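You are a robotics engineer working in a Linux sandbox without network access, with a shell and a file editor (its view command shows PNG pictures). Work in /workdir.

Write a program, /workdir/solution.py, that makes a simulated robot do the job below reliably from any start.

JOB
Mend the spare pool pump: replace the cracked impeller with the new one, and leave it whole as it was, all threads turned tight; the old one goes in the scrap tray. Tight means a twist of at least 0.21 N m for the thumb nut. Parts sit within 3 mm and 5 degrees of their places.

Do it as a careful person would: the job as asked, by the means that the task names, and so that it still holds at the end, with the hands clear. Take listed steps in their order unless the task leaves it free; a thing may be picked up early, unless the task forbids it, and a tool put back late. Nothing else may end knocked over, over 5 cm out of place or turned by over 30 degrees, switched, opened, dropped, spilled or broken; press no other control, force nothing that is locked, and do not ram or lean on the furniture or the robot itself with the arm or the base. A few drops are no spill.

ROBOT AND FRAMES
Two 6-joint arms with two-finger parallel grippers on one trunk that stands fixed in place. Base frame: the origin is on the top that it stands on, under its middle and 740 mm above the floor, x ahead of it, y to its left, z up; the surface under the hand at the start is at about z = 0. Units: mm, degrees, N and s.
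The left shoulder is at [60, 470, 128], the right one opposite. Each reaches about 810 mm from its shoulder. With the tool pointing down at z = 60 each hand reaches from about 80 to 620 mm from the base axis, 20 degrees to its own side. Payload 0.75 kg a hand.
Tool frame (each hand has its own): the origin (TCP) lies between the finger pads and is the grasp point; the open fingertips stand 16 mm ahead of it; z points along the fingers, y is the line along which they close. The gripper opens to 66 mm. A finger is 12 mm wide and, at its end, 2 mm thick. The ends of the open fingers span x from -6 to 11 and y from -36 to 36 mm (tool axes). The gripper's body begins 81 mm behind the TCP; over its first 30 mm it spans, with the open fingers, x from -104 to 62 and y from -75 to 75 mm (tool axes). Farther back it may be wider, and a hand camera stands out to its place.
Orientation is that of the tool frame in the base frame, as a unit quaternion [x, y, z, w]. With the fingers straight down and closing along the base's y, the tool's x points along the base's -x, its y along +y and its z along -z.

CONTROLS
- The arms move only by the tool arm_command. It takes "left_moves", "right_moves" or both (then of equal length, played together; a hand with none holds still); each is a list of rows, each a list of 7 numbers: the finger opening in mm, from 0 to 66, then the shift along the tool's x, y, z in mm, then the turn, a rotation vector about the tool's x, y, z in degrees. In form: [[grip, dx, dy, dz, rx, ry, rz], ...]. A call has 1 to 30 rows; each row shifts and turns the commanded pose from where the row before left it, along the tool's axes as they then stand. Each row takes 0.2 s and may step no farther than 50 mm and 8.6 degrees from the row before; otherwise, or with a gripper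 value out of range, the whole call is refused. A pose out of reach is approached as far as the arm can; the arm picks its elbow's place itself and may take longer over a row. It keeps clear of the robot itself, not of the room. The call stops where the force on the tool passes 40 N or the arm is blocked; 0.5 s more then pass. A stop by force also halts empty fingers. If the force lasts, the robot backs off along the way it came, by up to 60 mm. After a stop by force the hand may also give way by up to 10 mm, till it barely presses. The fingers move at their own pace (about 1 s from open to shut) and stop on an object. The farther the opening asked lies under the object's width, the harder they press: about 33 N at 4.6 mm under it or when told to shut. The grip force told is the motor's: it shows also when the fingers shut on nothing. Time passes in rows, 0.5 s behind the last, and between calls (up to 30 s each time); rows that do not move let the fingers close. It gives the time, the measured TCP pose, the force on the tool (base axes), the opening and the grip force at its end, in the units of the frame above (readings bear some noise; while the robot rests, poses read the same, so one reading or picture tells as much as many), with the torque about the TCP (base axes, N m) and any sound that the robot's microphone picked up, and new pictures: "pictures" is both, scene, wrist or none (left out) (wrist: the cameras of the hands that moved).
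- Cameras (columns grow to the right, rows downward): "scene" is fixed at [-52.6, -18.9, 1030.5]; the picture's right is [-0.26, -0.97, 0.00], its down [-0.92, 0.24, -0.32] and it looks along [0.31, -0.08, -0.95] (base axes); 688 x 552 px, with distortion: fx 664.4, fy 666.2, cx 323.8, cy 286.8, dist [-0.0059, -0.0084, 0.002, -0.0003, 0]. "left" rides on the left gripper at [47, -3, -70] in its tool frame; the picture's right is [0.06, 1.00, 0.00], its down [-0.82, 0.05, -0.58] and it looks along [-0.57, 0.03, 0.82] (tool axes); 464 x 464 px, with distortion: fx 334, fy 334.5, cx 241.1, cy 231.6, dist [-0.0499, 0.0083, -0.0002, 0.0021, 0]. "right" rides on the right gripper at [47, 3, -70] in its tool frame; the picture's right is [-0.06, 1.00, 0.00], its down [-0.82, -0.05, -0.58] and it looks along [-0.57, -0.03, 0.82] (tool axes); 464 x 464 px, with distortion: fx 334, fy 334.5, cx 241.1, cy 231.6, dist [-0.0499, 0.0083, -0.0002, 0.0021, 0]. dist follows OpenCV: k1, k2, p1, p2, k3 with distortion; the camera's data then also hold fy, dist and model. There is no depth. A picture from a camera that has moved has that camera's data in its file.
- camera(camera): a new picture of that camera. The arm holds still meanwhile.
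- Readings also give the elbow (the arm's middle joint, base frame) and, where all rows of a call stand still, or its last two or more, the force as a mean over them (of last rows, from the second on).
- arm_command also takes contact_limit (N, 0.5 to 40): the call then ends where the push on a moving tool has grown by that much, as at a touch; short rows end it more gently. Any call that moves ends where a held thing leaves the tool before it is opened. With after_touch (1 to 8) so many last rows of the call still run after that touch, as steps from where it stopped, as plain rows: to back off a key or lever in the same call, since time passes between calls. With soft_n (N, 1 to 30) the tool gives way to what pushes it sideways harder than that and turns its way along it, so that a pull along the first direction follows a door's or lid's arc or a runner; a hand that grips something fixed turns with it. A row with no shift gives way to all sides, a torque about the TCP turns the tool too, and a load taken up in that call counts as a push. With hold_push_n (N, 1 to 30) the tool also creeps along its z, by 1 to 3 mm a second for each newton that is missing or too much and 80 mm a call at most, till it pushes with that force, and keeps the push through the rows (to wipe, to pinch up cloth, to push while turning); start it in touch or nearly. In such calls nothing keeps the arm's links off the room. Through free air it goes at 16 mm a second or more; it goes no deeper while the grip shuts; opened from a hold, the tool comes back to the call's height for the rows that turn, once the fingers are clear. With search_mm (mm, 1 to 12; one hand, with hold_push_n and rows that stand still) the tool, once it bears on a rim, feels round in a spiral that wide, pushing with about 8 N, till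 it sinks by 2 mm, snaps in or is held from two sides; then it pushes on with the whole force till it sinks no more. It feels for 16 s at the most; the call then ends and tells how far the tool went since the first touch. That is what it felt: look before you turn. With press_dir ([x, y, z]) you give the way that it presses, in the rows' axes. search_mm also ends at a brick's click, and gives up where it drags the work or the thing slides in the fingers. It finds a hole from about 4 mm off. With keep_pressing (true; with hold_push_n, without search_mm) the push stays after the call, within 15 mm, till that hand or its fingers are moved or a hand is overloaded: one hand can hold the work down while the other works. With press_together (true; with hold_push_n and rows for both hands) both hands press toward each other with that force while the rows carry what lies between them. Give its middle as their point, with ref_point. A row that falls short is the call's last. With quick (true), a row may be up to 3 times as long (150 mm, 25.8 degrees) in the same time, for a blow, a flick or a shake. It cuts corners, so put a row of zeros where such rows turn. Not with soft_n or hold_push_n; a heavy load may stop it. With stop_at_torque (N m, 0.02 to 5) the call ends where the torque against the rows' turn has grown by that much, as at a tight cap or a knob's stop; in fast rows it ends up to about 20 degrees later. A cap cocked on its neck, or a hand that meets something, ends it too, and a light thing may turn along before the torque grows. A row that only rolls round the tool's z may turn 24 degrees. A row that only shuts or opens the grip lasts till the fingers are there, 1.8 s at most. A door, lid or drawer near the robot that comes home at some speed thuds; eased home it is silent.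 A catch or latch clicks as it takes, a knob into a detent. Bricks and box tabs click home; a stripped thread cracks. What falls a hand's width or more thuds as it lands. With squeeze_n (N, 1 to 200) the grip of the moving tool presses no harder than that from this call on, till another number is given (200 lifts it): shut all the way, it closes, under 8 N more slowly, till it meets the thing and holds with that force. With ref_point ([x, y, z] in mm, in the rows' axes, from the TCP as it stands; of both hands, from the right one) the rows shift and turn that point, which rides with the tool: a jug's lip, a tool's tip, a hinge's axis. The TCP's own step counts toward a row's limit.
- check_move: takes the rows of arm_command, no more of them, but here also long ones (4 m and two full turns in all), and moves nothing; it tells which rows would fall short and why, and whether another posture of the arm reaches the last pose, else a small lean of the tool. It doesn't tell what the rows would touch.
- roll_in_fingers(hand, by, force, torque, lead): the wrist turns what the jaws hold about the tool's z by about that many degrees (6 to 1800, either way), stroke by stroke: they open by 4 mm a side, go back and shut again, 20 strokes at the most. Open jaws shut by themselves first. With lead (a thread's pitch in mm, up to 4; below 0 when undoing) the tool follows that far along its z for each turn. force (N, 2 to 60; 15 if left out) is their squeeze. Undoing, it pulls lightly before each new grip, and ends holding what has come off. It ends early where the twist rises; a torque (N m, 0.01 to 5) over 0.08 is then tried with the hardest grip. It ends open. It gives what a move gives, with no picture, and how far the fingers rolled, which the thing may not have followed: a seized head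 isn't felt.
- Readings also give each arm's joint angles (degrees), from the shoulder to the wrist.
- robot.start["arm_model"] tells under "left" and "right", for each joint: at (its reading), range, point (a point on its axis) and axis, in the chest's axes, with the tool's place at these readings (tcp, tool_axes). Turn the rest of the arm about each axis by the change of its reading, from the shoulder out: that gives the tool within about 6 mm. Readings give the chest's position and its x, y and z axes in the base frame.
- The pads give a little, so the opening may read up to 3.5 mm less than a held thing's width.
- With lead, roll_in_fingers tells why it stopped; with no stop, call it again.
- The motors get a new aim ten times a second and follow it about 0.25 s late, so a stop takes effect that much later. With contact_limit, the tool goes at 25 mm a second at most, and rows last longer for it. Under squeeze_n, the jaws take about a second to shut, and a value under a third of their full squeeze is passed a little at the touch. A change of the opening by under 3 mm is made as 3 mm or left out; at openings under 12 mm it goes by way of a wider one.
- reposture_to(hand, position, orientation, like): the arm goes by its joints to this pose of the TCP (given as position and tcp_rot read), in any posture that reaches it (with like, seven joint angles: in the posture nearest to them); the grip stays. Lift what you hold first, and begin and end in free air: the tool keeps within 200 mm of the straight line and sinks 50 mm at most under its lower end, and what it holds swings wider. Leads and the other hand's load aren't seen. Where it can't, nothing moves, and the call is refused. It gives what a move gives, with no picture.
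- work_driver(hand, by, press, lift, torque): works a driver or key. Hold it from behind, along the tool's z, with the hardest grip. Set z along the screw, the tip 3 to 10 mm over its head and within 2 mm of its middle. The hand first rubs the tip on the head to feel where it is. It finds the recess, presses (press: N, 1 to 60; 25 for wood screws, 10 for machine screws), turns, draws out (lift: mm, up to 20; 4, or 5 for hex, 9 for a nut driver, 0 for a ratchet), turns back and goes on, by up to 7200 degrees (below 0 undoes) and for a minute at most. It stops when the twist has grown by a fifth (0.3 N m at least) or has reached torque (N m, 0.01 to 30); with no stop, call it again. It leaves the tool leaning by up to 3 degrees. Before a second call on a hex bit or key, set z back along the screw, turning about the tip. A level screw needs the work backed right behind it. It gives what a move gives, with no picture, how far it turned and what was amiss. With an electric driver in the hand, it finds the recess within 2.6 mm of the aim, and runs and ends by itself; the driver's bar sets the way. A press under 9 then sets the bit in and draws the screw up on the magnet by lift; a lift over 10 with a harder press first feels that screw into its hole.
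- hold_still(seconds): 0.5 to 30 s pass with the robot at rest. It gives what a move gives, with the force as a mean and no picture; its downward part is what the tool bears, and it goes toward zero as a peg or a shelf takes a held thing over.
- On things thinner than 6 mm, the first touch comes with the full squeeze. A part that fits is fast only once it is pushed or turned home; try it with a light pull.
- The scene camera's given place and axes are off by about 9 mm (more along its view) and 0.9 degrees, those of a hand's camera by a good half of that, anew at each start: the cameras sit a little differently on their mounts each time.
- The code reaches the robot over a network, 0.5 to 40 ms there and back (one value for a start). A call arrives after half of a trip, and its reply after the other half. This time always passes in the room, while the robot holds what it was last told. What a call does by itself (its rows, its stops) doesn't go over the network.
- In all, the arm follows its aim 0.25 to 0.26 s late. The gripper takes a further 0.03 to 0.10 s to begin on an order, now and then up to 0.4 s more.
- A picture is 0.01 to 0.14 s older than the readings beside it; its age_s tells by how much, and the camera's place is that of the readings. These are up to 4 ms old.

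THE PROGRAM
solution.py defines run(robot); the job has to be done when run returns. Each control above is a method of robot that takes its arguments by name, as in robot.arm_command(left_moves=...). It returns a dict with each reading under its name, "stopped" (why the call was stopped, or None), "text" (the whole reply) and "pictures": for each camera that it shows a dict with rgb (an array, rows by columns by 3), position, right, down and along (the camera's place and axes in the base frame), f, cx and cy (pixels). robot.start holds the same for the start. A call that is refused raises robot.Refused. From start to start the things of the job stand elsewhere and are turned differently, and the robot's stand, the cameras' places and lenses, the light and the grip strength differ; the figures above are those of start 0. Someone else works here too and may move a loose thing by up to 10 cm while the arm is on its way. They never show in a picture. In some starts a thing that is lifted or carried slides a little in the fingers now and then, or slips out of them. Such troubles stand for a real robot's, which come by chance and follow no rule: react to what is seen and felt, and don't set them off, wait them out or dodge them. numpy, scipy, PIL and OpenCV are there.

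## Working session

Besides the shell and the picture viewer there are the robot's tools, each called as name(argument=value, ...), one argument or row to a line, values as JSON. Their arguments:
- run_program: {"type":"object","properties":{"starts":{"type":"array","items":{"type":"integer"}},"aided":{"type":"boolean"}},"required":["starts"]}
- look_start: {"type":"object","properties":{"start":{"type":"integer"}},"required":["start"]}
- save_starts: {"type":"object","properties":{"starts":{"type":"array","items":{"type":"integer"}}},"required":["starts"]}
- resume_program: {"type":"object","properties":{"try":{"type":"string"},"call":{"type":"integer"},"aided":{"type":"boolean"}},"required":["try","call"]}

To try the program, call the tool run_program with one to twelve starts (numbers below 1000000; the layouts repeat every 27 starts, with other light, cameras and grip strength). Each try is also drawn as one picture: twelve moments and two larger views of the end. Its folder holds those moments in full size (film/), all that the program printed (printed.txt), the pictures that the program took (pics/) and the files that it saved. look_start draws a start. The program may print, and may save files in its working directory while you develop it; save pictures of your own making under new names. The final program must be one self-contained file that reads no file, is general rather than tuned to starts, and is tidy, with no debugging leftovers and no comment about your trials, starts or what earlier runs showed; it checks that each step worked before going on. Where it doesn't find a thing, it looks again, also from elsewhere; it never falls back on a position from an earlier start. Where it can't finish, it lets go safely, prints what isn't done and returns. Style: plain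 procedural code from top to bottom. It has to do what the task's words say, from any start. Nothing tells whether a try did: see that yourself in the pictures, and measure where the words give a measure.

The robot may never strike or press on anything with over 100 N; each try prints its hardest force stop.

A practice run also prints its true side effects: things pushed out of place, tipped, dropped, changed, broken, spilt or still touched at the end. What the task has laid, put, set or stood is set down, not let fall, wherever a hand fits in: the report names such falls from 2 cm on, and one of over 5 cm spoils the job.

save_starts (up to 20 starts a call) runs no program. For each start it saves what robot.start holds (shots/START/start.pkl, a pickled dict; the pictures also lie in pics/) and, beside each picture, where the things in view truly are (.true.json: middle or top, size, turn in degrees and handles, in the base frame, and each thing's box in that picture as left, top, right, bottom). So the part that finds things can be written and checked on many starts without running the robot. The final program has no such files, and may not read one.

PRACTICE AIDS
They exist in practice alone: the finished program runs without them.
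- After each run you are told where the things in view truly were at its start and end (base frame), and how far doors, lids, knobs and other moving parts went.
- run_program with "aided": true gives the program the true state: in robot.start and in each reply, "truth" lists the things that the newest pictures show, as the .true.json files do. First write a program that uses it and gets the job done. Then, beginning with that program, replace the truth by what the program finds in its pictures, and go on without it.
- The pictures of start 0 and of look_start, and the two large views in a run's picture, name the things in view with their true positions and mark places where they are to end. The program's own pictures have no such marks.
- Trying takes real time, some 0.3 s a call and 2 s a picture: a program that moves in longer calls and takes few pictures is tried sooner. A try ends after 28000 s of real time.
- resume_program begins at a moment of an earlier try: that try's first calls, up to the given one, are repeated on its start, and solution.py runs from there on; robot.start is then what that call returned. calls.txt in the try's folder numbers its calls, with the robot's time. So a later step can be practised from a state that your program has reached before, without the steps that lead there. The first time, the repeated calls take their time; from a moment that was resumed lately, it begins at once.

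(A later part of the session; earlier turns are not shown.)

```bash
cd /workdir/dev; ls; wc -l p*.py t15.py; cat build.sh; cat t15.py; cat p0_dev.py; cat p1_core.py
```

```text
an1.py
an2.py
an3.py
an4.py
an5.py
an6.py
an7.py
an8.py
an9.py
bak
base0.py
base1.py
build.sh
ed.py
kin.py
lib.py
mont.py
old
p0_dev.py
p1_core.py
p2_calib.py
p3_parts.py
p4_plan.py
p5_handle.py
p6_nuts.py
p7_job.py
t1.py
t10.py
t11.py
t12.py
t13.py
t14.py
t15.py
t2.py
t3.py
t4.py
t5.py
t6.py
t7.py
t8.py
t9.py
tools.py
tune.py
vm.py
   59 p0_dev.py
  269 p1_core.py
  247 p2_calib.py
  188 p3_parts.py
  200 p4_plan.py
  303 p5_handle.py
  166 p6_nuts.py
  144 p7_job.py
    2 t15.py
 1578 total
#!/bin/bash
# build.sh tail.py : development build
cd /workdir/dev; cat p1_core.py p0_dev.py $(ls p[2-8]_*.py) > lib.py; cat lib.py $1 > ../solution.py; python3 -m py_compile ../solution.py; rm -rf ../__pycache__
RESUME = None  # DEV
STRICT = False  # DEV

# DEV-BEGIN
import pickle, time, os
np.set_printoptions(precision=2, suppress=True, linewidth=220)
DEV = {"n": 0, "log": None, "t0": time.time(), "views": []}
def note(*a):
    if DEV["log"] is None: DEV["log"] = open("notes.txt", "w")
    print("[%d %.0fs]" % (DEV["n"], NOW.get("time", 0)), *[("%.2f" % v if isinstance(v, (float, np.floating)) else v) for v in a], file=DEV["log"], flush=True)
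def trace(control, arguments, reply):
    DEV["n"] += 1
    if reply.get("stopped"): note("STOPPED", control, reply["stopped"])
    extra = [l for l in reply.get("text", "").split("\n") if not l.startswith(("time:", "left_", "right_", "chest", "left joints", "right joints", "taken", "stops so far"))]
    if extra and not reply.get("stopped"): note("TEXT", control, " | ".join(extra)[:400])
def checkpoint(name):
    note("CHECKPOINT", name)
    pickle.dump((ARM, NOW, dict(JOB, PARTS=PARTS), DEV["n"]), open("state_%s.pkl" % name, "wb"))
def restore(run, name):
    a, n, j, k = pickle.load(open("/workdir/runs/%s/state_%s.pkl" % (run, name), "rb"))
    ARM.update(a); NOW.update(n); PARTS.update(j.pop("PARTS", {})); JOB.update(j); DEV["n"] = k
    for p in PARTS.values(): p["kind"] = {"nut": NUT, "impeller": IMPELLER, "diffuser": DIFFUSER, "housing": HOUSING, "tray": TRAY}[p["kind"]["name"]]
def keep(view, tag):
    os.makedirs("views", exist_ok=True)
    name = "%04d_%s" % (DEV["n"], tag)
    pickle.dump((dict(view, truth=NOW.get("truth")), ARM, dict({k: v for k, v in JOB.items() if k not in ("bare", "seen", "strange", "free")}, PARTS={n: dict(p, kind=p["kind"]["name"]) for n, p in PARTS.items()})), open("views/%s.pkl" % name, "wb"))
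def truth(name, near=None):
    t = [t for t in NOW.get("truth") or [] if t["name"] == name]
    if near is not None: t = sorted(t, key=lambda t: length(np.array(t["centre"][:2]) - near[:2]))
    return (t[0]["centre"], t[0]["yaw"], t[0]["tilt"]) if t else None
# DEV-END

# DEV-BEGIN
def resync(robot, h):
    ARM[h]['bias'][:] = 0
    p, R = forward(h, ARM[h]['q'] + sag(ARM[h]['q']))
    call(robot, 'reposture_to', hand=h, position=[float(x) for x in p], orientation=[float(x) for x in Rotation.from_matrix(R).as_quat()], like=NOW[h + '_joint angles'])
    ARM[h]['aim'] = (p, R); ARM[h]['lean'][:] = 0
def tour(robot, h, target, tag, views=((0, 0, 150), (10, 70, 150), (10, -70, 150), (35, 0, 150), (0, 150, 150))):
    for tilt, turn, d in views:
        p, R = viewing_pose(h, target, tilt, turn, d)
        if reaches(h, p, R):
            swing(robot, h, p, R); look(robot, h, tag)
# DEV-END

# DEV-BEGIN
def dev_truth(name, at):
    kind = PARTS[name]["kind"]
    key = {"nut": "thumb nut", "housing": "pump housing", "diffuser": "pump diffuser", "tray": "scrap tray"}.get(kind["name"], "new impeller" if "new" in name else "cracked impeller")
    t = [t for t in NOW.get("truth") or [] if t["name"] == key]
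    t = sorted(t, key=lambda t: length(np.array(t["centre"]) - at))
    return "TRUE %s z%s yaw %s tilt %s" % (t[0]["centre"][:2], t[0]["foot_top_z"], t[0]["yaw"], t[0]["tilt"]) if t else ""
# DEV-END

# DEV-BEGIN
def dev_resume(robot):
    DEV["strict"] = STRICT
    if not RESUME: return 0
    restore(RESUME[0], RESUME[1]); NOW.update(robot.start)
    return RESUME[2] if len(RESUME) > 2 else int(RESUME[1][1:])
# DEV-END
"""Replaces the cracked impeller of the pool pump."""
from itertools import combinations

import cv2
import numpy as np
from scipy.ndimage import distance_transform_edt, gaussian_filter, map_coordinates
from scipy.optimize import least_squares
from scipy.spatial.transform import Rotation

# The arms: links in mm, joints in degrees (the third of the seven read joints is rigid and left out).
SIDE = {"left": 1, "right": -1}
SHOULDER = {h: np.array([60.0, 470.0 * s, 128.0]) for h, s in SIDE.items()}
SENSE = {"left": np.array([-1, 1, 1, -1, 1, -1.0]), "right": np.ones(6)}
UPPER_ARM, FOREARM, HAND, ELBOW_BEND = 305.8, 300.0, 199.65, 11.25
JOINT_LOW = np.array([-170, -100, 30, -100, 5, -171.0])
JOINT_HIGH = np.array([170, 66, 170, 100, 122, 171.0])
JOINT_SLACK = np.array([4, 3, 12, 4, 3, 3.5])
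FRICTION = np.array([0.25, 0.58, 0.38, 0.1, 0.15, 0.27])
DOWN = np.diag([-1.0, 1.0, -1.0])
UP = np.array([0.0, 0.0, 1.0])
FINGERTIP = 15.7

ARM = {}
NOW = {}
JOB = {}
PARTS = {}


class Trouble(Exception):
    """A step can't be finished."""


# ---------------------------------------------------------------- kinematics

def rot_y(angle):
    c, s = np.cos(np.radians(angle)), np.sin(np.radians(angle))
    return np.array([[c, 0, s], [0, 1, 0], [-s, 0, c]])


def rot_z(angle):
    c, s = np.cos(np.radians(angle)), np.sin(np.radians(angle))
    return np.array([[c, -s, 0], [s, c, 0], [0, 0, 1]])


def to_vector(rot):
    return Rotation.from_matrix(rot).as_rotvec(degrees=True)


def to_matrix(vector):
    return Rotation.from_rotvec(vector, degrees=True).as_matrix()


def length(vector):
    return float(np.linalg.norm(vector))


def bearing(vector):
    return float(np.degrees(np.arctan2(vector[1], vector[0])))


def wrap(angle, period=360):
    return (angle + period / 2) % period - period / 2


def at_height(point, z):
    return np.array([point[0], point[1], z], float)


def forward(hand, q):
    a = q * SENSE[hand]
    plane = rot_z(a[0])
    fore = plane @ rot_y(a[1] + a[2])
    rot = fore @ rot_z(a[3]) @ rot_y(a[4]) @ rot_z(a[5])
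    upper = (plane @ rot_y(a[1] + ELBOW_BEND))[:, 2]
    return SHOULDER[hand] + UPPER_ARM * upper + FOREARM * fore[:, 2] + HAND * rot[:, 2], rot


def inverse(hand, point, rot):
    """The elbow-up joints for a pose; a pose too far away gives the stretched arm."""
    w = point - HAND * rot[:, 2] - SHOULDER[hand]
    c = np.clip((w @ w - UPPER_ARM ** 2 - FOREARM ** 2) / (2 * UPPER_ARM * FOREARM), -1, 1)
    bend = np.arccos(c)
    lean = np.arctan2(np.hypot(w[0], w[1]), w[2]) - np.arctan2(FOREARM * np.sin(bend), UPPER_ARM + FOREARM * c)
    arm = [bearing(w), np.degrees(lean) - ELBOW_BEND, np.degrees(bend) + ELBOW_BEND]
    m = (rot_z(arm[0]) @ rot_y(arm[1] + arm[2])).T @ rot
    wrist = [np.arctan2(m[1, 2], m[0, 2]), np.arccos(np.clip(m[2, 2], -1, 1)), np.arctan2(m[2, 1], -m[2, 0])]
    return np.r_[arm, np.degrees(wrist)] * SENSE[hand]


def joints_for(hand, point, rot):
    """The joint readings at which the hand truly has this pose."""
    return inverse(hand, point - ARM[hand]["shift"], rot) - ARM[hand]["offset"]


def reaches(hand, point, rot, margin=0.0):
    """Whether a pose lies in the range that plans keep to."""
    q = joints_for(hand, point, rot)
    return bool(np.all(q >= JOINT_LOW + margin) and np.all(q <= JOINT_HIGH - margin / 3))


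def possible(path):
    return bool(np.all(path >= JOINT_LOW - JOINT_SLACK) and np.all(path <= np.minimum(JOINT_HIGH + JOINT_SLACK, 176)))


def read_pose(hand):
    return np.array(NOW[hand + "_position"], float), Rotation.from_quat(NOW[hand + "_tcp_rot"]).as_matrix()


def read_joints(hand):
    coarse = np.delete(np.array(NOW[hand + "_joint angles"], float), 2)
    fine = inverse(hand, *read_pose(hand))
    return fine if np.abs(fine - coarse).max() < 2 else coarse


def pose_of(hand, q):
    point, rot = forward(hand, q + ARM[hand]["offset"])
    return point + ARM[hand]["shift"], rot


def true_pose(hand):
    return pose_of(hand, read_joints(hand))


def planned_pose(hand):
    return pose_of(hand, ARM[hand]["q"])


def lag(hand):
    """How far the hand is held off its planned place."""
    return true_pose(hand)[0] - planned_pose(hand)[0]


def facing(hand, point, tilt=0.0, turn=0.0):
    """Fingers down and leaning away from the shoulder by tilt, the whole then turned about the vertical."""
    return rot_z(bearing(point - SHOULDER[hand]) + turn) @ rot_y(-tilt) @ DOWN


def sag(q):
    """How far each joint's aim has to lead it to bear the arm's weight."""
    tool = 0.08 * np.sin(np.radians(q[1] + q[2] + q[4]))
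    fore = 0.45 * np.sin(np.radians(q[1] + q[2])) + tool
    upper = 0.75 * np.sin(np.radians(q[1] + ELBOW_BEND)) + fore
    return np.array([0, -1.37 * upper, -1.05 * fore, 0, -3 * tool - 0.1, 0])


# ---------------------------------------------------------------- motion

def call(robot, control, **arguments):
    reply = getattr(robot, control)(**arguments)
    NOW.update({key: value for key, value in reply.items() if key != "pictures"})
    trace(control, arguments, reply)  # DEV
    return reply


def adopt_pose(hand, slack=None):
    """Takes up where a control that moves by itself, or a stop, has left the arm."""
    arm, q = ARM[hand], read_joints(hand)
    arm["q"] = q
    if slack is None:
        arm["lean"] = np.zeros(6)
        arm["aim"] = forward(hand, q + sag(q) + arm["bias"])
    else:
        arm["aim"] = read_pose(hand)


def play(robot, hand, path, grips=None, rest=0, **options):
    """Takes the joints through path, a row for each, with the aims led by sag and friction."""
    if not possible(path):
        raise Trouble("a place is out of the %s arm's reach" % hand)
    arm = ARM[hand]
    rows, states = [], []
    (point, rot), last, lean = arm["aim"], arm["q"], arm["lean"]
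    for i, q in enumerate(path):
        lean = np.clip(lean + (q - last) / 0.04, -1, 1)
        aim = forward(hand, q + sag(q) + FRICTION * lean + arm["bias"])
        shift, turn = aim[0] - point, to_vector(rot.T @ aim[1])
        parts = int(max(length(shift) / 49, length(turn) / 8.4)) + 1
        if length(shift) < 0.15 and length(turn[:2]) < 0.15 and abs(turn[2]) > 8:
            shift, turn, parts = np.zeros(3), turn * [0, 0, 1], int(abs(turn[2]) / 23.9) + 1
        grip = arm["grip"] if grips is None else grips[i]
        for _ in range(parts):
            row = np.round(np.r_[grip, rot.T @ shift / parts, turn / parts], 1)
            rows.append([float(value) for value in row])
            point, rot = point + rot @ row[1:4], rot @ to_matrix(row[4:])
            states.append(((point, rot), q, lean))
        last = q
    arm["grip"] = rows[-1][0]
    rows += [[arm["grip"], 0, 0, 0, 0, 0, 0]] * rest
    states += states[-1:] * rest
    pictures = options.pop("pictures", None)
    calls = (len(rows) + 29) // 30
    for part in np.array_split(np.arange(len(rows)), calls):
        if pictures and part[-1] == len(rows) - 1:
            options["pictures"] = pictures
        reply = call(robot, "arm_command", **{hand + "_moves": [rows[i] for i in part]}, **options)
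        if reply["stopped"]:
            adopt_pose(hand, slack=True)
            break
        arm["aim"], arm["q"], arm["lean"] = states[part[-1]]
        if "out of reach" in reply["text"]:
            adopt_pose(hand)
    return reply


def joint_path(hand, start, goal, step=40.0):
    """Joint settings from start to goal that ease in and out, none farther apart than a row allows."""
    for count in range(1, 200):
        shares = np.linspace(0, 1, count + 1)
        path = [start + (goal - start) * s for s in 0.6 * shares + 0.4 * (3 * shares ** 2 - 2 * shares ** 3)]
        poses = [forward(hand, q) for q in path]
        if all(length(b[0] - a[0]) <= step and length(to_vector(a[1].T @ b[1])) <= 7.5
               for a, b in zip(poses, poses[1:])):
            break
    return path[1:]


def straight_path(hand, start, goal, step):
    turn = to_vector(start[1].T @ goal[1])
    count = int(max(length(goal[0] - start[0]) / step, length(turn) / 7)) + 1
    return [joints_for(hand, start[0] + (goal[0] - start[0]) * s, start[1] @ to_matrix(turn * s))
            for s in np.linspace(0, 1, count + 1)[1:]]


def glide(robot, hand, point, rot, step=15.0, **options):
    """Moves the hand in a straight line."""
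    return play(robot, hand, straight_path(hand, planned_pose(hand), (point, rot), step), **options)


def shift_by(robot, hand, shift, step=15.0, **options):
    point, rot = planned_pose(hand)
    return glide(robot, hand, point + shift, rot, step, **options)


def swing(robot, hand, point, rot, **options):
    """Moves the hand through free air by its joints."""
    return play(robot, hand, joint_path(hand, ARM[hand]["q"], joints_for(hand, point, rot)), **options)


def settle(robot, hand, point, rot, within=0.6, tries=6):
    """In free air, corrects the aim until the hand has the pose; gives the distance that is left."""
    arm, goal = ARM[hand], joints_for(hand, point, rot)
    for attempt in range(tries + 1):
        q = read_joints(hand)
        arm["bias"] = np.clip(arm["bias"] + (arm["q"] - q) * (0.7 if attempt == 0 else 0.4), -4, 4)
        arm["q"] = q
        now, now_rot = true_pose(hand)
        miss = max(length((now - point) * [1, 1, 0.5]), length(to_vector(now_rot.T @ rot)) * 0.7)
        note("settle", attempt, now - point, to_vector(now_rot @ rot.T), arm["bias"])  # DEV
        if miss < within or attempt == tries:
            return miss
        play(robot, hand, [np.where(np.abs(goal - q) > 0.04, goal, q)], rest=1)


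def set_grip(robot, hand, opening, **options):
    ARM[hand]["grip"] = float(opening)
    return call(robot, "arm_command", **{hand + "_moves": [[float(opening), 0, 0, 0, 0, 0, 0]]}, **options)


def opening(hand):
    return NOW[hand + "_grip_width"]


def start_arms(robot):
    NOW.update(robot.start)
    for hand in SIDE:
        ARM[hand] = {"offset": np.zeros(6), "shift": np.zeros(3), "mount": np.zeros(6), "bias": np.zeros(6),
                     "grip": 66.0}
        adopt_pose(hand)
```

```bash
cd /workdir/dev; cat p2_calib.py p3_parts.py
```

```text
# ---------------------------------------------------------------- cameras

def make_view(picture, hand=None):
    """A picture with its camera's data; that of a hand also with the arm's readings and corrections."""
    u, _, vt = np.linalg.svd(np.array([picture["right"], picture["down"], picture["along"]], float).T)
    view = {"rgb": np.asarray(picture["rgb"]), "at": np.array(picture["position"], float), "rot": u @ vt,
            "lens": np.array([[picture["f"], 0, picture["cx"]], [0, picture.get("fy", picture["f"]), picture["cy"]],
                              [0, 0, 1]], float),
            "dist": np.array(picture.get("dist", np.zeros(5)), float), "hand": hand}
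    if hand:
        view["q"], view["opening"] = read_joints(hand), opening(hand)
        point, rot = forward(hand, view["q"])
        view["read_at"], view["read_rot"] = rot.T @ (view["at"] - point), rot.T @ view["rot"]
        view = corrected(view, ARM[hand]["offset"], ARM[hand]["shift"], ARM[hand]["mount"])
    return view


def corrected(view, offset, shift, mount):
    point, rot = forward(view["hand"], view["q"] + offset)
    return dict(view, tcp=point + shift, tool=rot, at=point + shift + rot @ (view["read_at"] + mount[:3]),
                rot=rot @ to_matrix(mount[3:]) @ view["read_rot"])


def look(robot, hand, tag=""):
    """A picture from a hand at rest."""
    view = make_view(set_grip(robot, hand, ARM[hand]["grip"], pictures="wrist")["pictures"][hand], hand)
    keep(view, tag)  # DEV
    return view


def project(view, points):
    local = (np.asarray(points, float) - view["at"]) @ view["rot"]
    depth = np.maximum(local[..., 2], 1e-3)
    x, y = np.clip(local[..., 0] / depth, -2, 2), np.clip(local[..., 1] / depth, -2, 2)
    k1, k2, p1, p2, k3 = view["dist"]
    r2 = x * x + y * y
    radial = 1 + r2 * (k1 + r2 * (k2 + r2 * k3))
    bent = np.stack([x * radial + 2 * p1 * x * y + p2 * (r2 + 2 * x * x),
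                     y * radial + p1 * (r2 + 2 * y * y) + 2 * p2 * x * y], -1)
    return bent * np.diag(view["lens"])[:2] + view["lens"][:2, 2]


def rays(view, pixels):
    flat = cv2.undistortPoints(np.array(pixels, float).reshape(-1, 1, 2), view["lens"], view["dist"])[:, 0]
    return np.c_[flat, np.ones(len(flat))] @ view["rot"].T


def on_level(view, pixels, z):
    """Where the pixels' rays meet the level z."""
    ray = rays(view, pixels) if len(pixels) else np.zeros((0, 3))
    return view["at"] + ray * ((z - view["at"][2]) / np.minimum(ray[:, 2:], -1e-3))


def sample(image, pixels):
    return map_coordinates(image, [pixels[..., 1], pixels[..., 0]], order=1, mode="nearest")


def inside(view, pixels, border=2):
    rows, columns = view["rgb"].shape[:2]
    return np.all((pixels >= border) & (pixels <= [columns - 1 - border, rows - 1 - border]), -1)


def brightness(view):
    return view["rgb"].astype(np.float32).mean(2)


def redness(view):
    rgb = cv2.GaussianBlur(view["rgb"].astype(np.float32), (0, 0), 0.7)
    return (rgb[..., 0] - np.maximum(rgb[..., 1], rgb[..., 2])) / (rgb[..., 0] + 25)


def red_patches(view, z):
    """The pixels at the middle of the red patches that would be of a nut's size on the level z."""
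    _, _, stats, middles = cv2.connectedComponentsWithStats((redness(view) > 0.33).astype(np.uint8))
    areas = stats[:, 4] * ((on_level(view, middles, z) - view["at"]) @ view["rot"][:, 2] / view["lens"][0, 0]) ** 2
    return middles[(areas > 250) & (areas < 1800)]


def nut_holes(view):
    """The pixels at the middle of the holes in the red nuts' tops."""
    red = gaussian_filter(view["rgb"][..., 0].astype(np.float32) - view["rgb"][..., 1:].max(2), 0.6)
    filled = cv2.morphologyEx(red, cv2.MORPH_CLOSE, cv2.getStructuringElement(cv2.MORPH_ELLIPSE, (31, 31)))
    count, labels, stats, _ = cv2.connectedComponentsWithStats(((red < 0.6 * filled) & (filled > 45)).astype(np.uint8))
    is_red, found = redness(view) > 0.33, []
    for label in range(1, count):
        left, top, width, height, area = stats[label]
        if not 12 < area < 700 or max(width, height) > 32:
            continue
        hole = cv2.dilate((labels == label).astype(np.uint8), np.ones((5, 5), np.uint8))
        ring = cv2.dilate(hole, np.ones((5, 5), np.uint8)) > hole
        level = np.median(red[ring])
        if is_red[ring].mean() < 0.97 or np.percentile(red[ring], 4) < 0.75 * level or \
                not inside(view, np.array([[left, top], [left + width, top + height]]), 3).all():
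            continue
        weight = np.clip((0.85 * level - red) / (0.3 * level), 0, 1) * hole
        rows, columns = np.nonzero(weight)
        found.append(np.average(np.c_[columns, rows], axis=0, weights=weight[rows, columns]))
    return np.array(found).reshape(-1, 2)


# ---------------------------------------------------------------- calibration

STUD_SPACING, NUT_TOP = 45.6, 211.0


def studs(centre, yaw, z):
    corners = STUD_SPACING * np.array([[-1, 1, 0], [1, 1, 0], [1, -1, 0], [-1, -1, 0]])
    return at_height(centre, z) + corners @ rot_z(yaw).T


def finger_corner(side, width):
    return np.array([-1.52, side * (width / 2 - 0.1), FINGERTIP])


def finger_corners(views):
    """The pixels of the open fingertips' far corners, from the outline that all views have in common."""
    view = views[0]
    grey = gaussian_filter(np.log(np.max([brightness(v) for v in views], axis=0) + 15), 0.7)
    slope = np.gradient(grey)
    found = []
    for side in (-1, 1):
        corner = finger_corner(side, view["opening"])
        tip, inner = corner + [10, 0, 0], corner + [-3.5, 0.8 * side, -25]
        pixels = project(view, view["tcp"] + np.array([corner, tip, inner]) @ view["tool"].T)
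        edges = []
        for end in pixels[1:]:
            along = (end - pixels[0]) / length(end - pixels[0])
            outward = np.array([along[1], -along[0]]) * np.sign(-side * along[1])
            edges.append((pixels[0] + np.linspace(0.15, 0.8, 16)[:, None] * (end - pixels[0]), outward))
        shifts = np.stack(np.meshgrid(np.arange(-60, 61), np.arange(-60, 61)), -1).reshape(-1, 2)
        scores = []
        for points, outward in edges:
            rise = gaussian_filter(slope[1] * outward[0] + slope[0] * outward[1], 1.5)
            scores.append(np.sqrt(np.maximum(sample(rise, points + shifts[:, None]), 0)).mean(1))
        shift = shifts[np.argmax(scores[0] * scores[1])]
        lines = []
        for points, outward in edges:
            steps = np.arange(-7, 7.01, 0.25)
            profile = sample(np.exp(grey), (points + shift)[:, None] + steps[:, None] * outward)
            low, high = profile[:, :4].mean(1, keepdims=True), profile[:, -4:].mean(1, keepdims=True)
            share = np.clip(((profile - low) / np.maximum(high - low, 1) - 0.25) / 0.5, 0, 1)
            crossing = points + shift + (7.125 - 0.25 * share.sum(1))[:, None] * outward
            dx, dy, x, y = cv2.fitLine(crossing.astype(np.float32), cv2.DIST_L1, 0, 1e-3, 1e-3).ravel()
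            lines.append(np.cross([x, y, 1], [x + dx, y + dy, 1.0]))
        meeting = np.cross(*lines)
        found.append(meeting[:2] / meeting[2])
    return np.array(found)


def viewing_pose(hand, target, tilt, turn, distance, above=0.14):
    """A pose from which the target shows in the upper half of the picture, clear of the fingers."""
    rot = facing(hand, target, tilt) @ rot_z(turn)
    sight = rot @ (np.array([-0.57, 0, 0.82]) + above * np.array([0.82, 0, 0.58]))
    return target - distance * sight / length(sight) - rot @ [47, 0, -70], rot


def overhead_pose(hand, spot, z):
    """A pose from which the camera looks straight down, over the spot or as near to it as the arm gets."""
    for share in np.linspace(1, 0.3, 36):
        point = at_height(SHOULDER[hand][:2] + share * (spot[:2] - SHOULDER[hand][:2]), z)
        rot = facing(hand, point, 35) @ rot_z(160 * SIDE[hand])
        if reaches(hand, point, rot, 2):
            break
    return point, rot


def find_pump(robot, hand):
    """Looks down from place after place for four red nuts in a square; gives the view, their middle and turn."""
    spots = [np.array([x, y * SIDE[hand]], float) for x, y in ((300, 60), (400, 180), (200, -60), (420, -60), (220, 250))]
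    for spot in ([JOB["pump"]] if "pump" in JOB else []) + spots:
        swing(robot, hand, *overhead_pose(hand, spot, 390))
        view = look(robot, hand, "pump")
        view["holes"] = red_patches(view, NUT_TOP - 3)
        found = on_level(view, view["holes"], NUT_TOP)
        for one, other in combinations(found, 2):
            centre, yaw = at_height((one + other) / 2, 0), wrap(bearing(one - other) - 45, 90)
            if np.linalg.norm(found[:, None] - studs(centre, yaw, NUT_TOP), axis=2).min(0).max() < 16:
                return view, centre, yaw
    raise Trouble("the %s hand's camera doesn't find the pump" % hand)


def paired(view, nuts, slack, gate):
    """Which nuts a view's holes belong to, if all of them may be off together by slack; and their pixels."""
    gaps = nuts - on_level(view, view["holes"], NUT_TOP)[:, None]
    shifts = sorted([np.zeros(3)] + [gap for gap in gaps.reshape(-1, 3) if length(gap) < slack], key=length)
    gaps = max((np.linalg.norm(gaps - shift, axis=2) for shift in shifts), key=lambda rest: np.sum(rest < gate))
    near = gaps.min(1) < gate
    return gaps.argmin(1)[near], view["holes"][near]


def fit_arm(hand, views, corners, pump_known):
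    """Fits the joints' offsets, the camera's mount and the pump's place to the nuts and fingertips seen."""
    arm = ARM[hand]
    spread = np.r_[1, 0.4, 0.5, 3, 1.5, 3, [6] * 3, [6] * 3, [0.5] * 3, [1e-3 if pump_known else 200] * 3]

    def model(x):
        nuts = studs(JOB["pump"] + [x[15], x[16], 0], JOB["yaw"] + x[17], NUT_TOP)
        return [corrected(view, x[:6], x[6:9], x[9:15]) for view in views], nuts

    def misses(x, pairs):
        seen, nuts = model(x)
        out = [(project(view, nuts[which]) - pixels).ravel() for view, (which, pixels) in zip(seen, pairs)]
        if corners is not None:
            tips = np.array([finger_corner(side, views[0]["opening"]) for side in (-1, 1)])
            out.append((project(seen[0], seen[0]["tcp"] + tips @ seen[0]["tool"].T) - corners).ravel())
        return np.concatenate(out + [0.3 * x / spread])

    x = np.r_[arm["offset"], arm["shift"], arm["mount"], 0, 0, 0]
    for slack, gate, scale in ((100 if len(views) == 1 else 60, 20, 8), (0, 12, 1), (0, 3, 0.4)):
        seen, nuts = model(x)
        pairs = [paired(view, nuts, slack, gate) for view in seen]
        x = least_squares(misses, x, args=(pairs,), loss="soft_l1", f_scale=scale, x_scale=np.minimum(spread, 5)).x
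    count = sum(len(which) for which, _ in pairs)
    rest = misses(x, pairs)[:-len(x)]
    note("fit", hand, count, "off", x[:6], "shift", x[6:9], "mount", x[9:15], "pump", x[15:], "med", np.median(np.abs(rest)), "max", np.abs(rest).max(initial=0), "tips", rest[-4:])  # DEV
    arm["offset"], arm["shift"], arm["mount"] = x[:6], x[6:9], x[9:15]
    JOB["pump"], JOB["yaw"] = JOB["pump"] + [x[15], x[16], 0], JOB["yaw"] + x[17]
    return count, float(np.median(np.abs(rest))) if count else 99.0


def calibrate(robot, hand):
    """Looks at the four nuts from several sides and learns where this hand and its camera truly are; gives the
    views."""
    arm, pump_known = ARM[hand], "housing" in PARTS
    arm["offset"], arm["shift"], arm["mount"] = np.zeros(6), np.zeros(3), np.zeros(6)
    view, centre, yaw = find_pump(robot, hand)
    if not pump_known:
        JOB["pump"], JOB["yaw"] = centre, yaw
    fit_arm(hand, [view], None, pump_known)
    views = [dict(view, holes=nut_holes(view))]
    for tilt, turn, distance in ((10, 110, 220), (22, 55, 190), (0, 35, 175), (28, 0, 180), (0, -35, 175),
                                 (22, -55, 190), (5, -100, 190), (10, 0, 200), (5, 90, 180)):
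        for extra in np.arange(0, 50, 2.5):
            point, rot = viewing_pose(hand, at_height(JOB["pump"], NUT_TOP), tilt + extra, turn * SIDE[hand], distance)
            point[2] = max(point[2], 270)
            if reaches(hand, point, rot, 2):
                swing(robot, hand, point, rot)
                view = look(robot, hand, "calib")
                views.append(dict(view, holes=nut_holes(view)))
                break
        if len(views) in (2, 4):
            fit_arm(hand, views, None, pump_known)
    count, rest = fit_arm(hand, views, finger_corners(views), pump_known)
    if count < 14 or rest > 0.8:
        raise Trouble("the %s hand's camera can't make out the nuts" % hand)
    return [corrected(view, arm["offset"], arm["shift"], arm["mount"]) for view in views]

# ---------------------------------------------------------------- the parts and how they are seen

def ring(radius, z, centre=(0, 0), start=0, end=360):
    angles = np.radians(np.linspace(start, end, int(max(radius * (end - start) / 150, 14)), endpoint=False))
    return at_height(centre, z) + radius * np.c_[np.cos(angles), np.sin(angles), 0 * angles]


def line(start, end):
    return np.linspace(start, end, int(length(np.subtract(end, start)) / 3) + 2)


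def vane_edge(side):
    radii = np.linspace(15, 37.5, 13)
    angles = np.radians(115.7 - 2.57 * (radii - 25) - 0.0016 * (radii - 25) ** 2)
    middle = np.c_[radii * np.cos(angles), radii * np.sin(angles), np.full(len(radii), 12.2)]
    normal = np.cross(np.gradient(middle, axis=0), UP)
    return middle + 1.5 * side * normal / np.linalg.norm(normal, axis=1, keepdims=True)


def repeated(curves, count):
    return [curve @ rot_z(360 * i / count).T for i in range(count) for curve in curves]


def shape(name, curves, solids, **facts):
    """A kind of part, from its foot's middle: its edges and its upright cylinders (x, y, radius, top)."""
    tangents = np.concatenate([np.gradient(curve, axis=0, edge_order=2) for curve in curves])
    solids = np.array(solids, float)
    return dict(facts, name=name, points=np.concatenate(curves), solids=solids, height=solids[:, 3].max(),
                tangents=tangents / np.linalg.norm(tangents, axis=1, keepdims=True),
                radius=(np.hypot(solids[:, 0], solids[:, 1]) + solids[:, 2]).max())


# period: the turn after which its edges look the same; fits: that after which it fits its seat again;
# grip, width: the height and width of its hold; foot, entry: its foot's height when seated and when it first
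# meets its guides; likeness: the agreement from which a match counts.
BOSSES = STUD_SPACING * np.array([[-1, 1], [1, 1], [1, -1], [-1, -1]])
NUT = shape("nut", [ring(14.6, 19, end=180), ring(14.6, 19, start=180), ring(3.2, 19)], [(0, 0, 14.6, 19)],
            period=1, fits=1, grip=15, width=29, foot=192, entry=202, likeness=0.3)
IMPELLER = shape("impeller", [ring(9.5, 31.3), ring(11.55, 29.2), ring(40.1, 3.1)]
                 + repeated([vane_edge(-1), vane_edge(1)], 6), [(0, 0, 40.1, 3.1), (0, 0, 11.55, 29.2)],
                 period=60, fits=60, grip=24, width=23, foot=142, entry=163, likeness=0.42)
DIFFUSER = shape("diffuser", [ring(14.85, 46.3), ring(19.7, 46.3), ring(46, 25.9)]
                 + repeated([line((25, side, 28.5), (42, side, 28.5)) for side in (-0.9, 0.9)], 12),
                 [(0, 0, 46, 25.9), (0, 0, 19.7, 46.3)],
                 period=30, fits=360, grip=40, width=40, foot=138, entry=160, likeness=0.3)
HOUSING = shape("housing", [ring(15.9, 86), ring(23.8, 86)]
                + repeated([ring(54.4, 53.7, start=-34, end=36), ring(3.65, 53.7, BOSSES[1]),
                            ring(8.8, 53.7, BOSSES[1], -80, 170)], 4),
                [(0, 0, 54.4, 53.7), (0, 0, 23.8, 86), (-66, 0, 17, 49)] + [(x, y, 8.8, 53.7) for x, y in BOSSES],
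                period=90, fits=360, grip=69, width=48, foot=138, entry=202, likeness=0.3)
TRAY = shape("tray", repeated([line((half, -52, 30), (half, 52, 30)) for half in (62, 65)], 4), [(0, 0, 86, 30)],
             period=90, grip=30, likeness=0.6)


def tones(view):
    """The picture with its dark tones stretched."""
    return np.sqrt(view["rgb"].astype(np.float32) + 6)


def behind_fingers(view, points):
    """Which points the hand's own fingers hide or touch in the picture."""
    camera = (view["at"] - view["tcp"]) @ view["tool"]
    ray = (points - view["at"]) @ view["tool"]
    hidden = np.zeros(points.shape[:-1], bool)
    for back in (-1, 2, 6, 11, 17, 24, 32, 41, 50, 60):
        share = (FINGERTIP - back - camera[2]) / np.maximum(ray[..., 2], 1e-3)
        x, y = camera[0] + share * ray[..., 0], np.abs(camera[1] + share * ray[..., 1]) - view["opening"] / 2
        hidden |= (share < 1.05) & (y > -1) & (y < 5 + 0.36 * back) & (x > -3.5 - 0.36 * back) & (x < 11 + 0.4 * back)
    return hidden


def in_sight(view, kind, at, rot):
    """Which of a part's edge points the picture shows."""
    points = at + kind["points"] @ rot.T
    seen = inside(view, project(view, points), 5) & ~behind_fingers(view, points)
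    ray = (view["at"] - at) @ rot - kind["points"]
    for x, y, radius, top in kind["solids"]:
        rise = (top - kind["points"][:, 2]) / ray[:, 2]
        nearest = np.sum(([x, y] - kind["points"][:, :2]) * ray[:, :2], 1) / (np.sum(ray[:, :2] ** 2, 1) + 1e-9)
        passing = kind["points"][:, :2] + np.clip(nearest, 0, np.maximum(rise, 0))[:, None] * ray[:, :2] - [x, y]
        seen &= (rise < 1e-4) | (np.linalg.norm(passing, axis=1) > radius - 0.1)
    return seen


def flattened(view, image, at, rot, half, cell):
    """The image as it lies on a square round a point, with the mask of what the picture shows of it."""
    steps = cell * np.arange(-half, half + 1)
    points = at + steps[None, :, None] * rot[:, 0] + steps[:, None, None] * rot[:, 1]
    pixels = project(view, points).astype(np.float32)
    coarse = points[::4, ::4]
    ahead = (coarse - view["at"]) @ view["rot"][:, 2] > 0.6 * np.linalg.norm(coarse - view["at"], axis=2)
    clear = np.repeat(np.repeat(ahead & ~behind_fingers(view, coarse), 4, 0), 4, 1)[:len(steps), :len(steps)]
    return cv2.remap(image, pixels[..., 0], pixels[..., 1], cv2.INTER_LINEAR), clear & inside(view, pixels)


def match(view, kind, at, rot, within, turns, taken=()):
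    """Slides and turns a part's outline in its plane, not onto the taken places; gives the best agreement
    (0 to 1), place and rotation."""
    cell = 1.0 if within < 40 else 1.4
    size, span = int(kind["radius"] / cell) + 3, int(within / cell)
    blur = 0.45 * cell * view["lens"][0, 0] / length(at + rot[:, 2] * kind["height"] - view["at"])
    image, scores = cv2.GaussianBlur(tones(view), (0, 0), max(blur, 0.5)), np.zeros((len(turns), 2 * span + 1, 2 * span + 1))
    for z in np.unique(kind["points"][:, 2]):
        flat, clear = flattened(view, image, at + z * rot[:, 2], rot, size + span, cell)
        dy, dx = np.gradient(flat, axis=(0, 1))
        weight = clear / ((dx * dx + dy * dy).sum(2) + 0.06)
        fields = [cv2.GaussianBlur(field.sum(2) * weight.astype(np.float32), (0, 0), 0.5)
                  for field in (dy * dy - dx * dx, -2 * dx * dy)]
        level = kind["points"][:, 2] == z
        for score, turn in zip(scores, turns):
            spots = np.round(kind["points"][level] @ rot_z(turn).T / cell).astype(int) + size
            angles = 2 * (np.arctan2(kind["tangents"][level, 1], kind["tangents"][level, 0]) + np.radians(turn))
            for field, share in zip(fields, (np.cos(angles), np.sin(angles))):
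                pattern = np.zeros((2 * size + 1, 2 * size + 1), np.float32)
                np.add.at(pattern, (spots[:, 1], spots[:, 0]), share)
                score += cv2.matchTemplate(field, pattern, cv2.TM_CCORR)
    columns, rows = np.meshgrid(*[cell * np.arange(-span, span + 1)] * 2)
    for x, y, _ in [(place - at) @ rot for place in taken]:
        scores[:, np.hypot(columns - x, rows - y) < 25] = 0
    turn, row, column = np.unravel_index(scores.argmax(), scores.shape)
    return (scores.max() / len(kind["points"]), at + cell * rot @ [column - span, row - span, 0],
            rot @ rot_z(turns[turn]))


def edge_gaps(view, image, kind, at, rot, window):
    """For the edge points in sight: the nearest edge in the picture, the way across it and its strength."""
    seen = np.flatnonzero(in_sight(view, kind, at, rot))
    points = at + kind["points"][seen] @ rot.T
    pixels = project(view, points)
    along = project(view, points + 0.1 * kind["tangents"][seen] @ rot.T) - pixels
    across = along[:, ::-1] * [1, -1] / np.linalg.norm(along, axis=1, keepdims=True)
    steps = np.arange(-2 * window - 1, 2 * window + 1.01, 0.5)
    probes = pixels[:, None] + steps[:, None] * across[:, None]
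    slope = np.linalg.norm([np.gradient(sample(image[..., c], probes), 0.5, axis=1) for c in range(3)], axis=0)
    before, here, after = slope[:, :-2], slope[:, 1:-1], slope[:, 2:]
    merit = np.where((here >= before) & (here > after), np.sqrt(here) * np.exp(-0.5 * (steps[1:-1] / window) ** 2), 0)
    best = np.arange(len(seen)), merit.argmax(1)
    offset = steps[1:-1][best[1]] + 0.25 * (after[best] - before[best]) / np.maximum(
        2 * here[best] - before[best] - after[best], 1e-6)
    strength = np.where(merit[best] > 0, here[best] ** 2 / (here[best] ** 2 + 0.04), 0)
    return seen, pixels + np.clip(offset, steps[0], steps[-1])[:, None] * across, across, strength


def refine(view, kind, at, rot, axes, spread):
    """Fits a part's pose to the picture's edges. It may shift along and turn about the axes by about spread;
    also gives the share of its outline in sight that lies on edges."""
    image, x = cv2.GaussianBlur(tones(view), (0, 0), 0.8), np.zeros(6)
    pivot = at + kind["grip"] * rot[:, 2]
    per_mm = view["lens"][0, 0] / length(pivot - view["at"])

    def pose(x):
        turned = to_matrix(axes @ x[3:]) @ rot
        return pivot + axes @ x[:3] - kind["grip"] * turned[:, 2], turned

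    def gaps(x, seen, edges, across):
        moved, turned = pose(x)
        return np.sum((project(view, moved + kind["points"][seen] @ turned.T) - edges) * across, 1)

    def misses(x, seen, edges, across, strength):
        return np.r_[gaps(x, seen, edges, across) * strength, x / spread]

    for window in (1.2, 1.0, 0.7, 0.5, 0.4):
        found = edge_gaps(view, image, kind, *pose(x), max(window * per_mm, 1.0))
        if len(found[0]) < 12:
            return at, rot, 0.0
        x = least_squares(misses, x, args=found, loss="cauchy", f_scale=max(0.4 * window * per_mm, 0.5),
                          x_scale=np.minimum(spread, 1), max_nfev=8).x
    return *pose(x), float(np.mean((np.abs(gaps(x, *found[:3])) < max(0.35 * per_mm, 0.8)) * found[3]))


def track(view, kind, at, rot):
    """The pose of a part between the fingers, which may have slid or swung from the supposed one, and the share
    of its outline that lies on edges. From so near, a nut's and the housing's spin doesn't show."""
    spins = kind not in (NUT, HOUSING)
    spread, turns = np.array([3, 1.5, 3, 1, 3, 3 if spins else 0.01]), np.arange(-6, 7, 3) if spins else [0]
    axes = np.c_[np.cross(view["tool"][:, 1], -rot[:, 2]), view["tool"][:, 1], -rot[:, 2]]
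    best = refine(view, kind, at, rot, axes, spread)
    for slides, swings in (([0], [0]), ([0, 4, 8, 12], [-16, -8, 0, 8, 16])):
        starts = [(at + kind["grip"] * (rot - turned)[:, 2] - slide * UP, turned) for slide in slides
                  for turned in [to_matrix(swing * view["tool"][:, 1]) @ rot for swing in swings]]
        for _, place, turned in sorted((match(view, kind, *start, 8, turns) for start in starts), key=lambda m: -m[0])[:4]:
            found = refine(view, kind, place, turned, axes, spread)
            if found[2] > best[2] + 0.03:
                best = found
        if best[2] > 0.72:
            break
    return best
```

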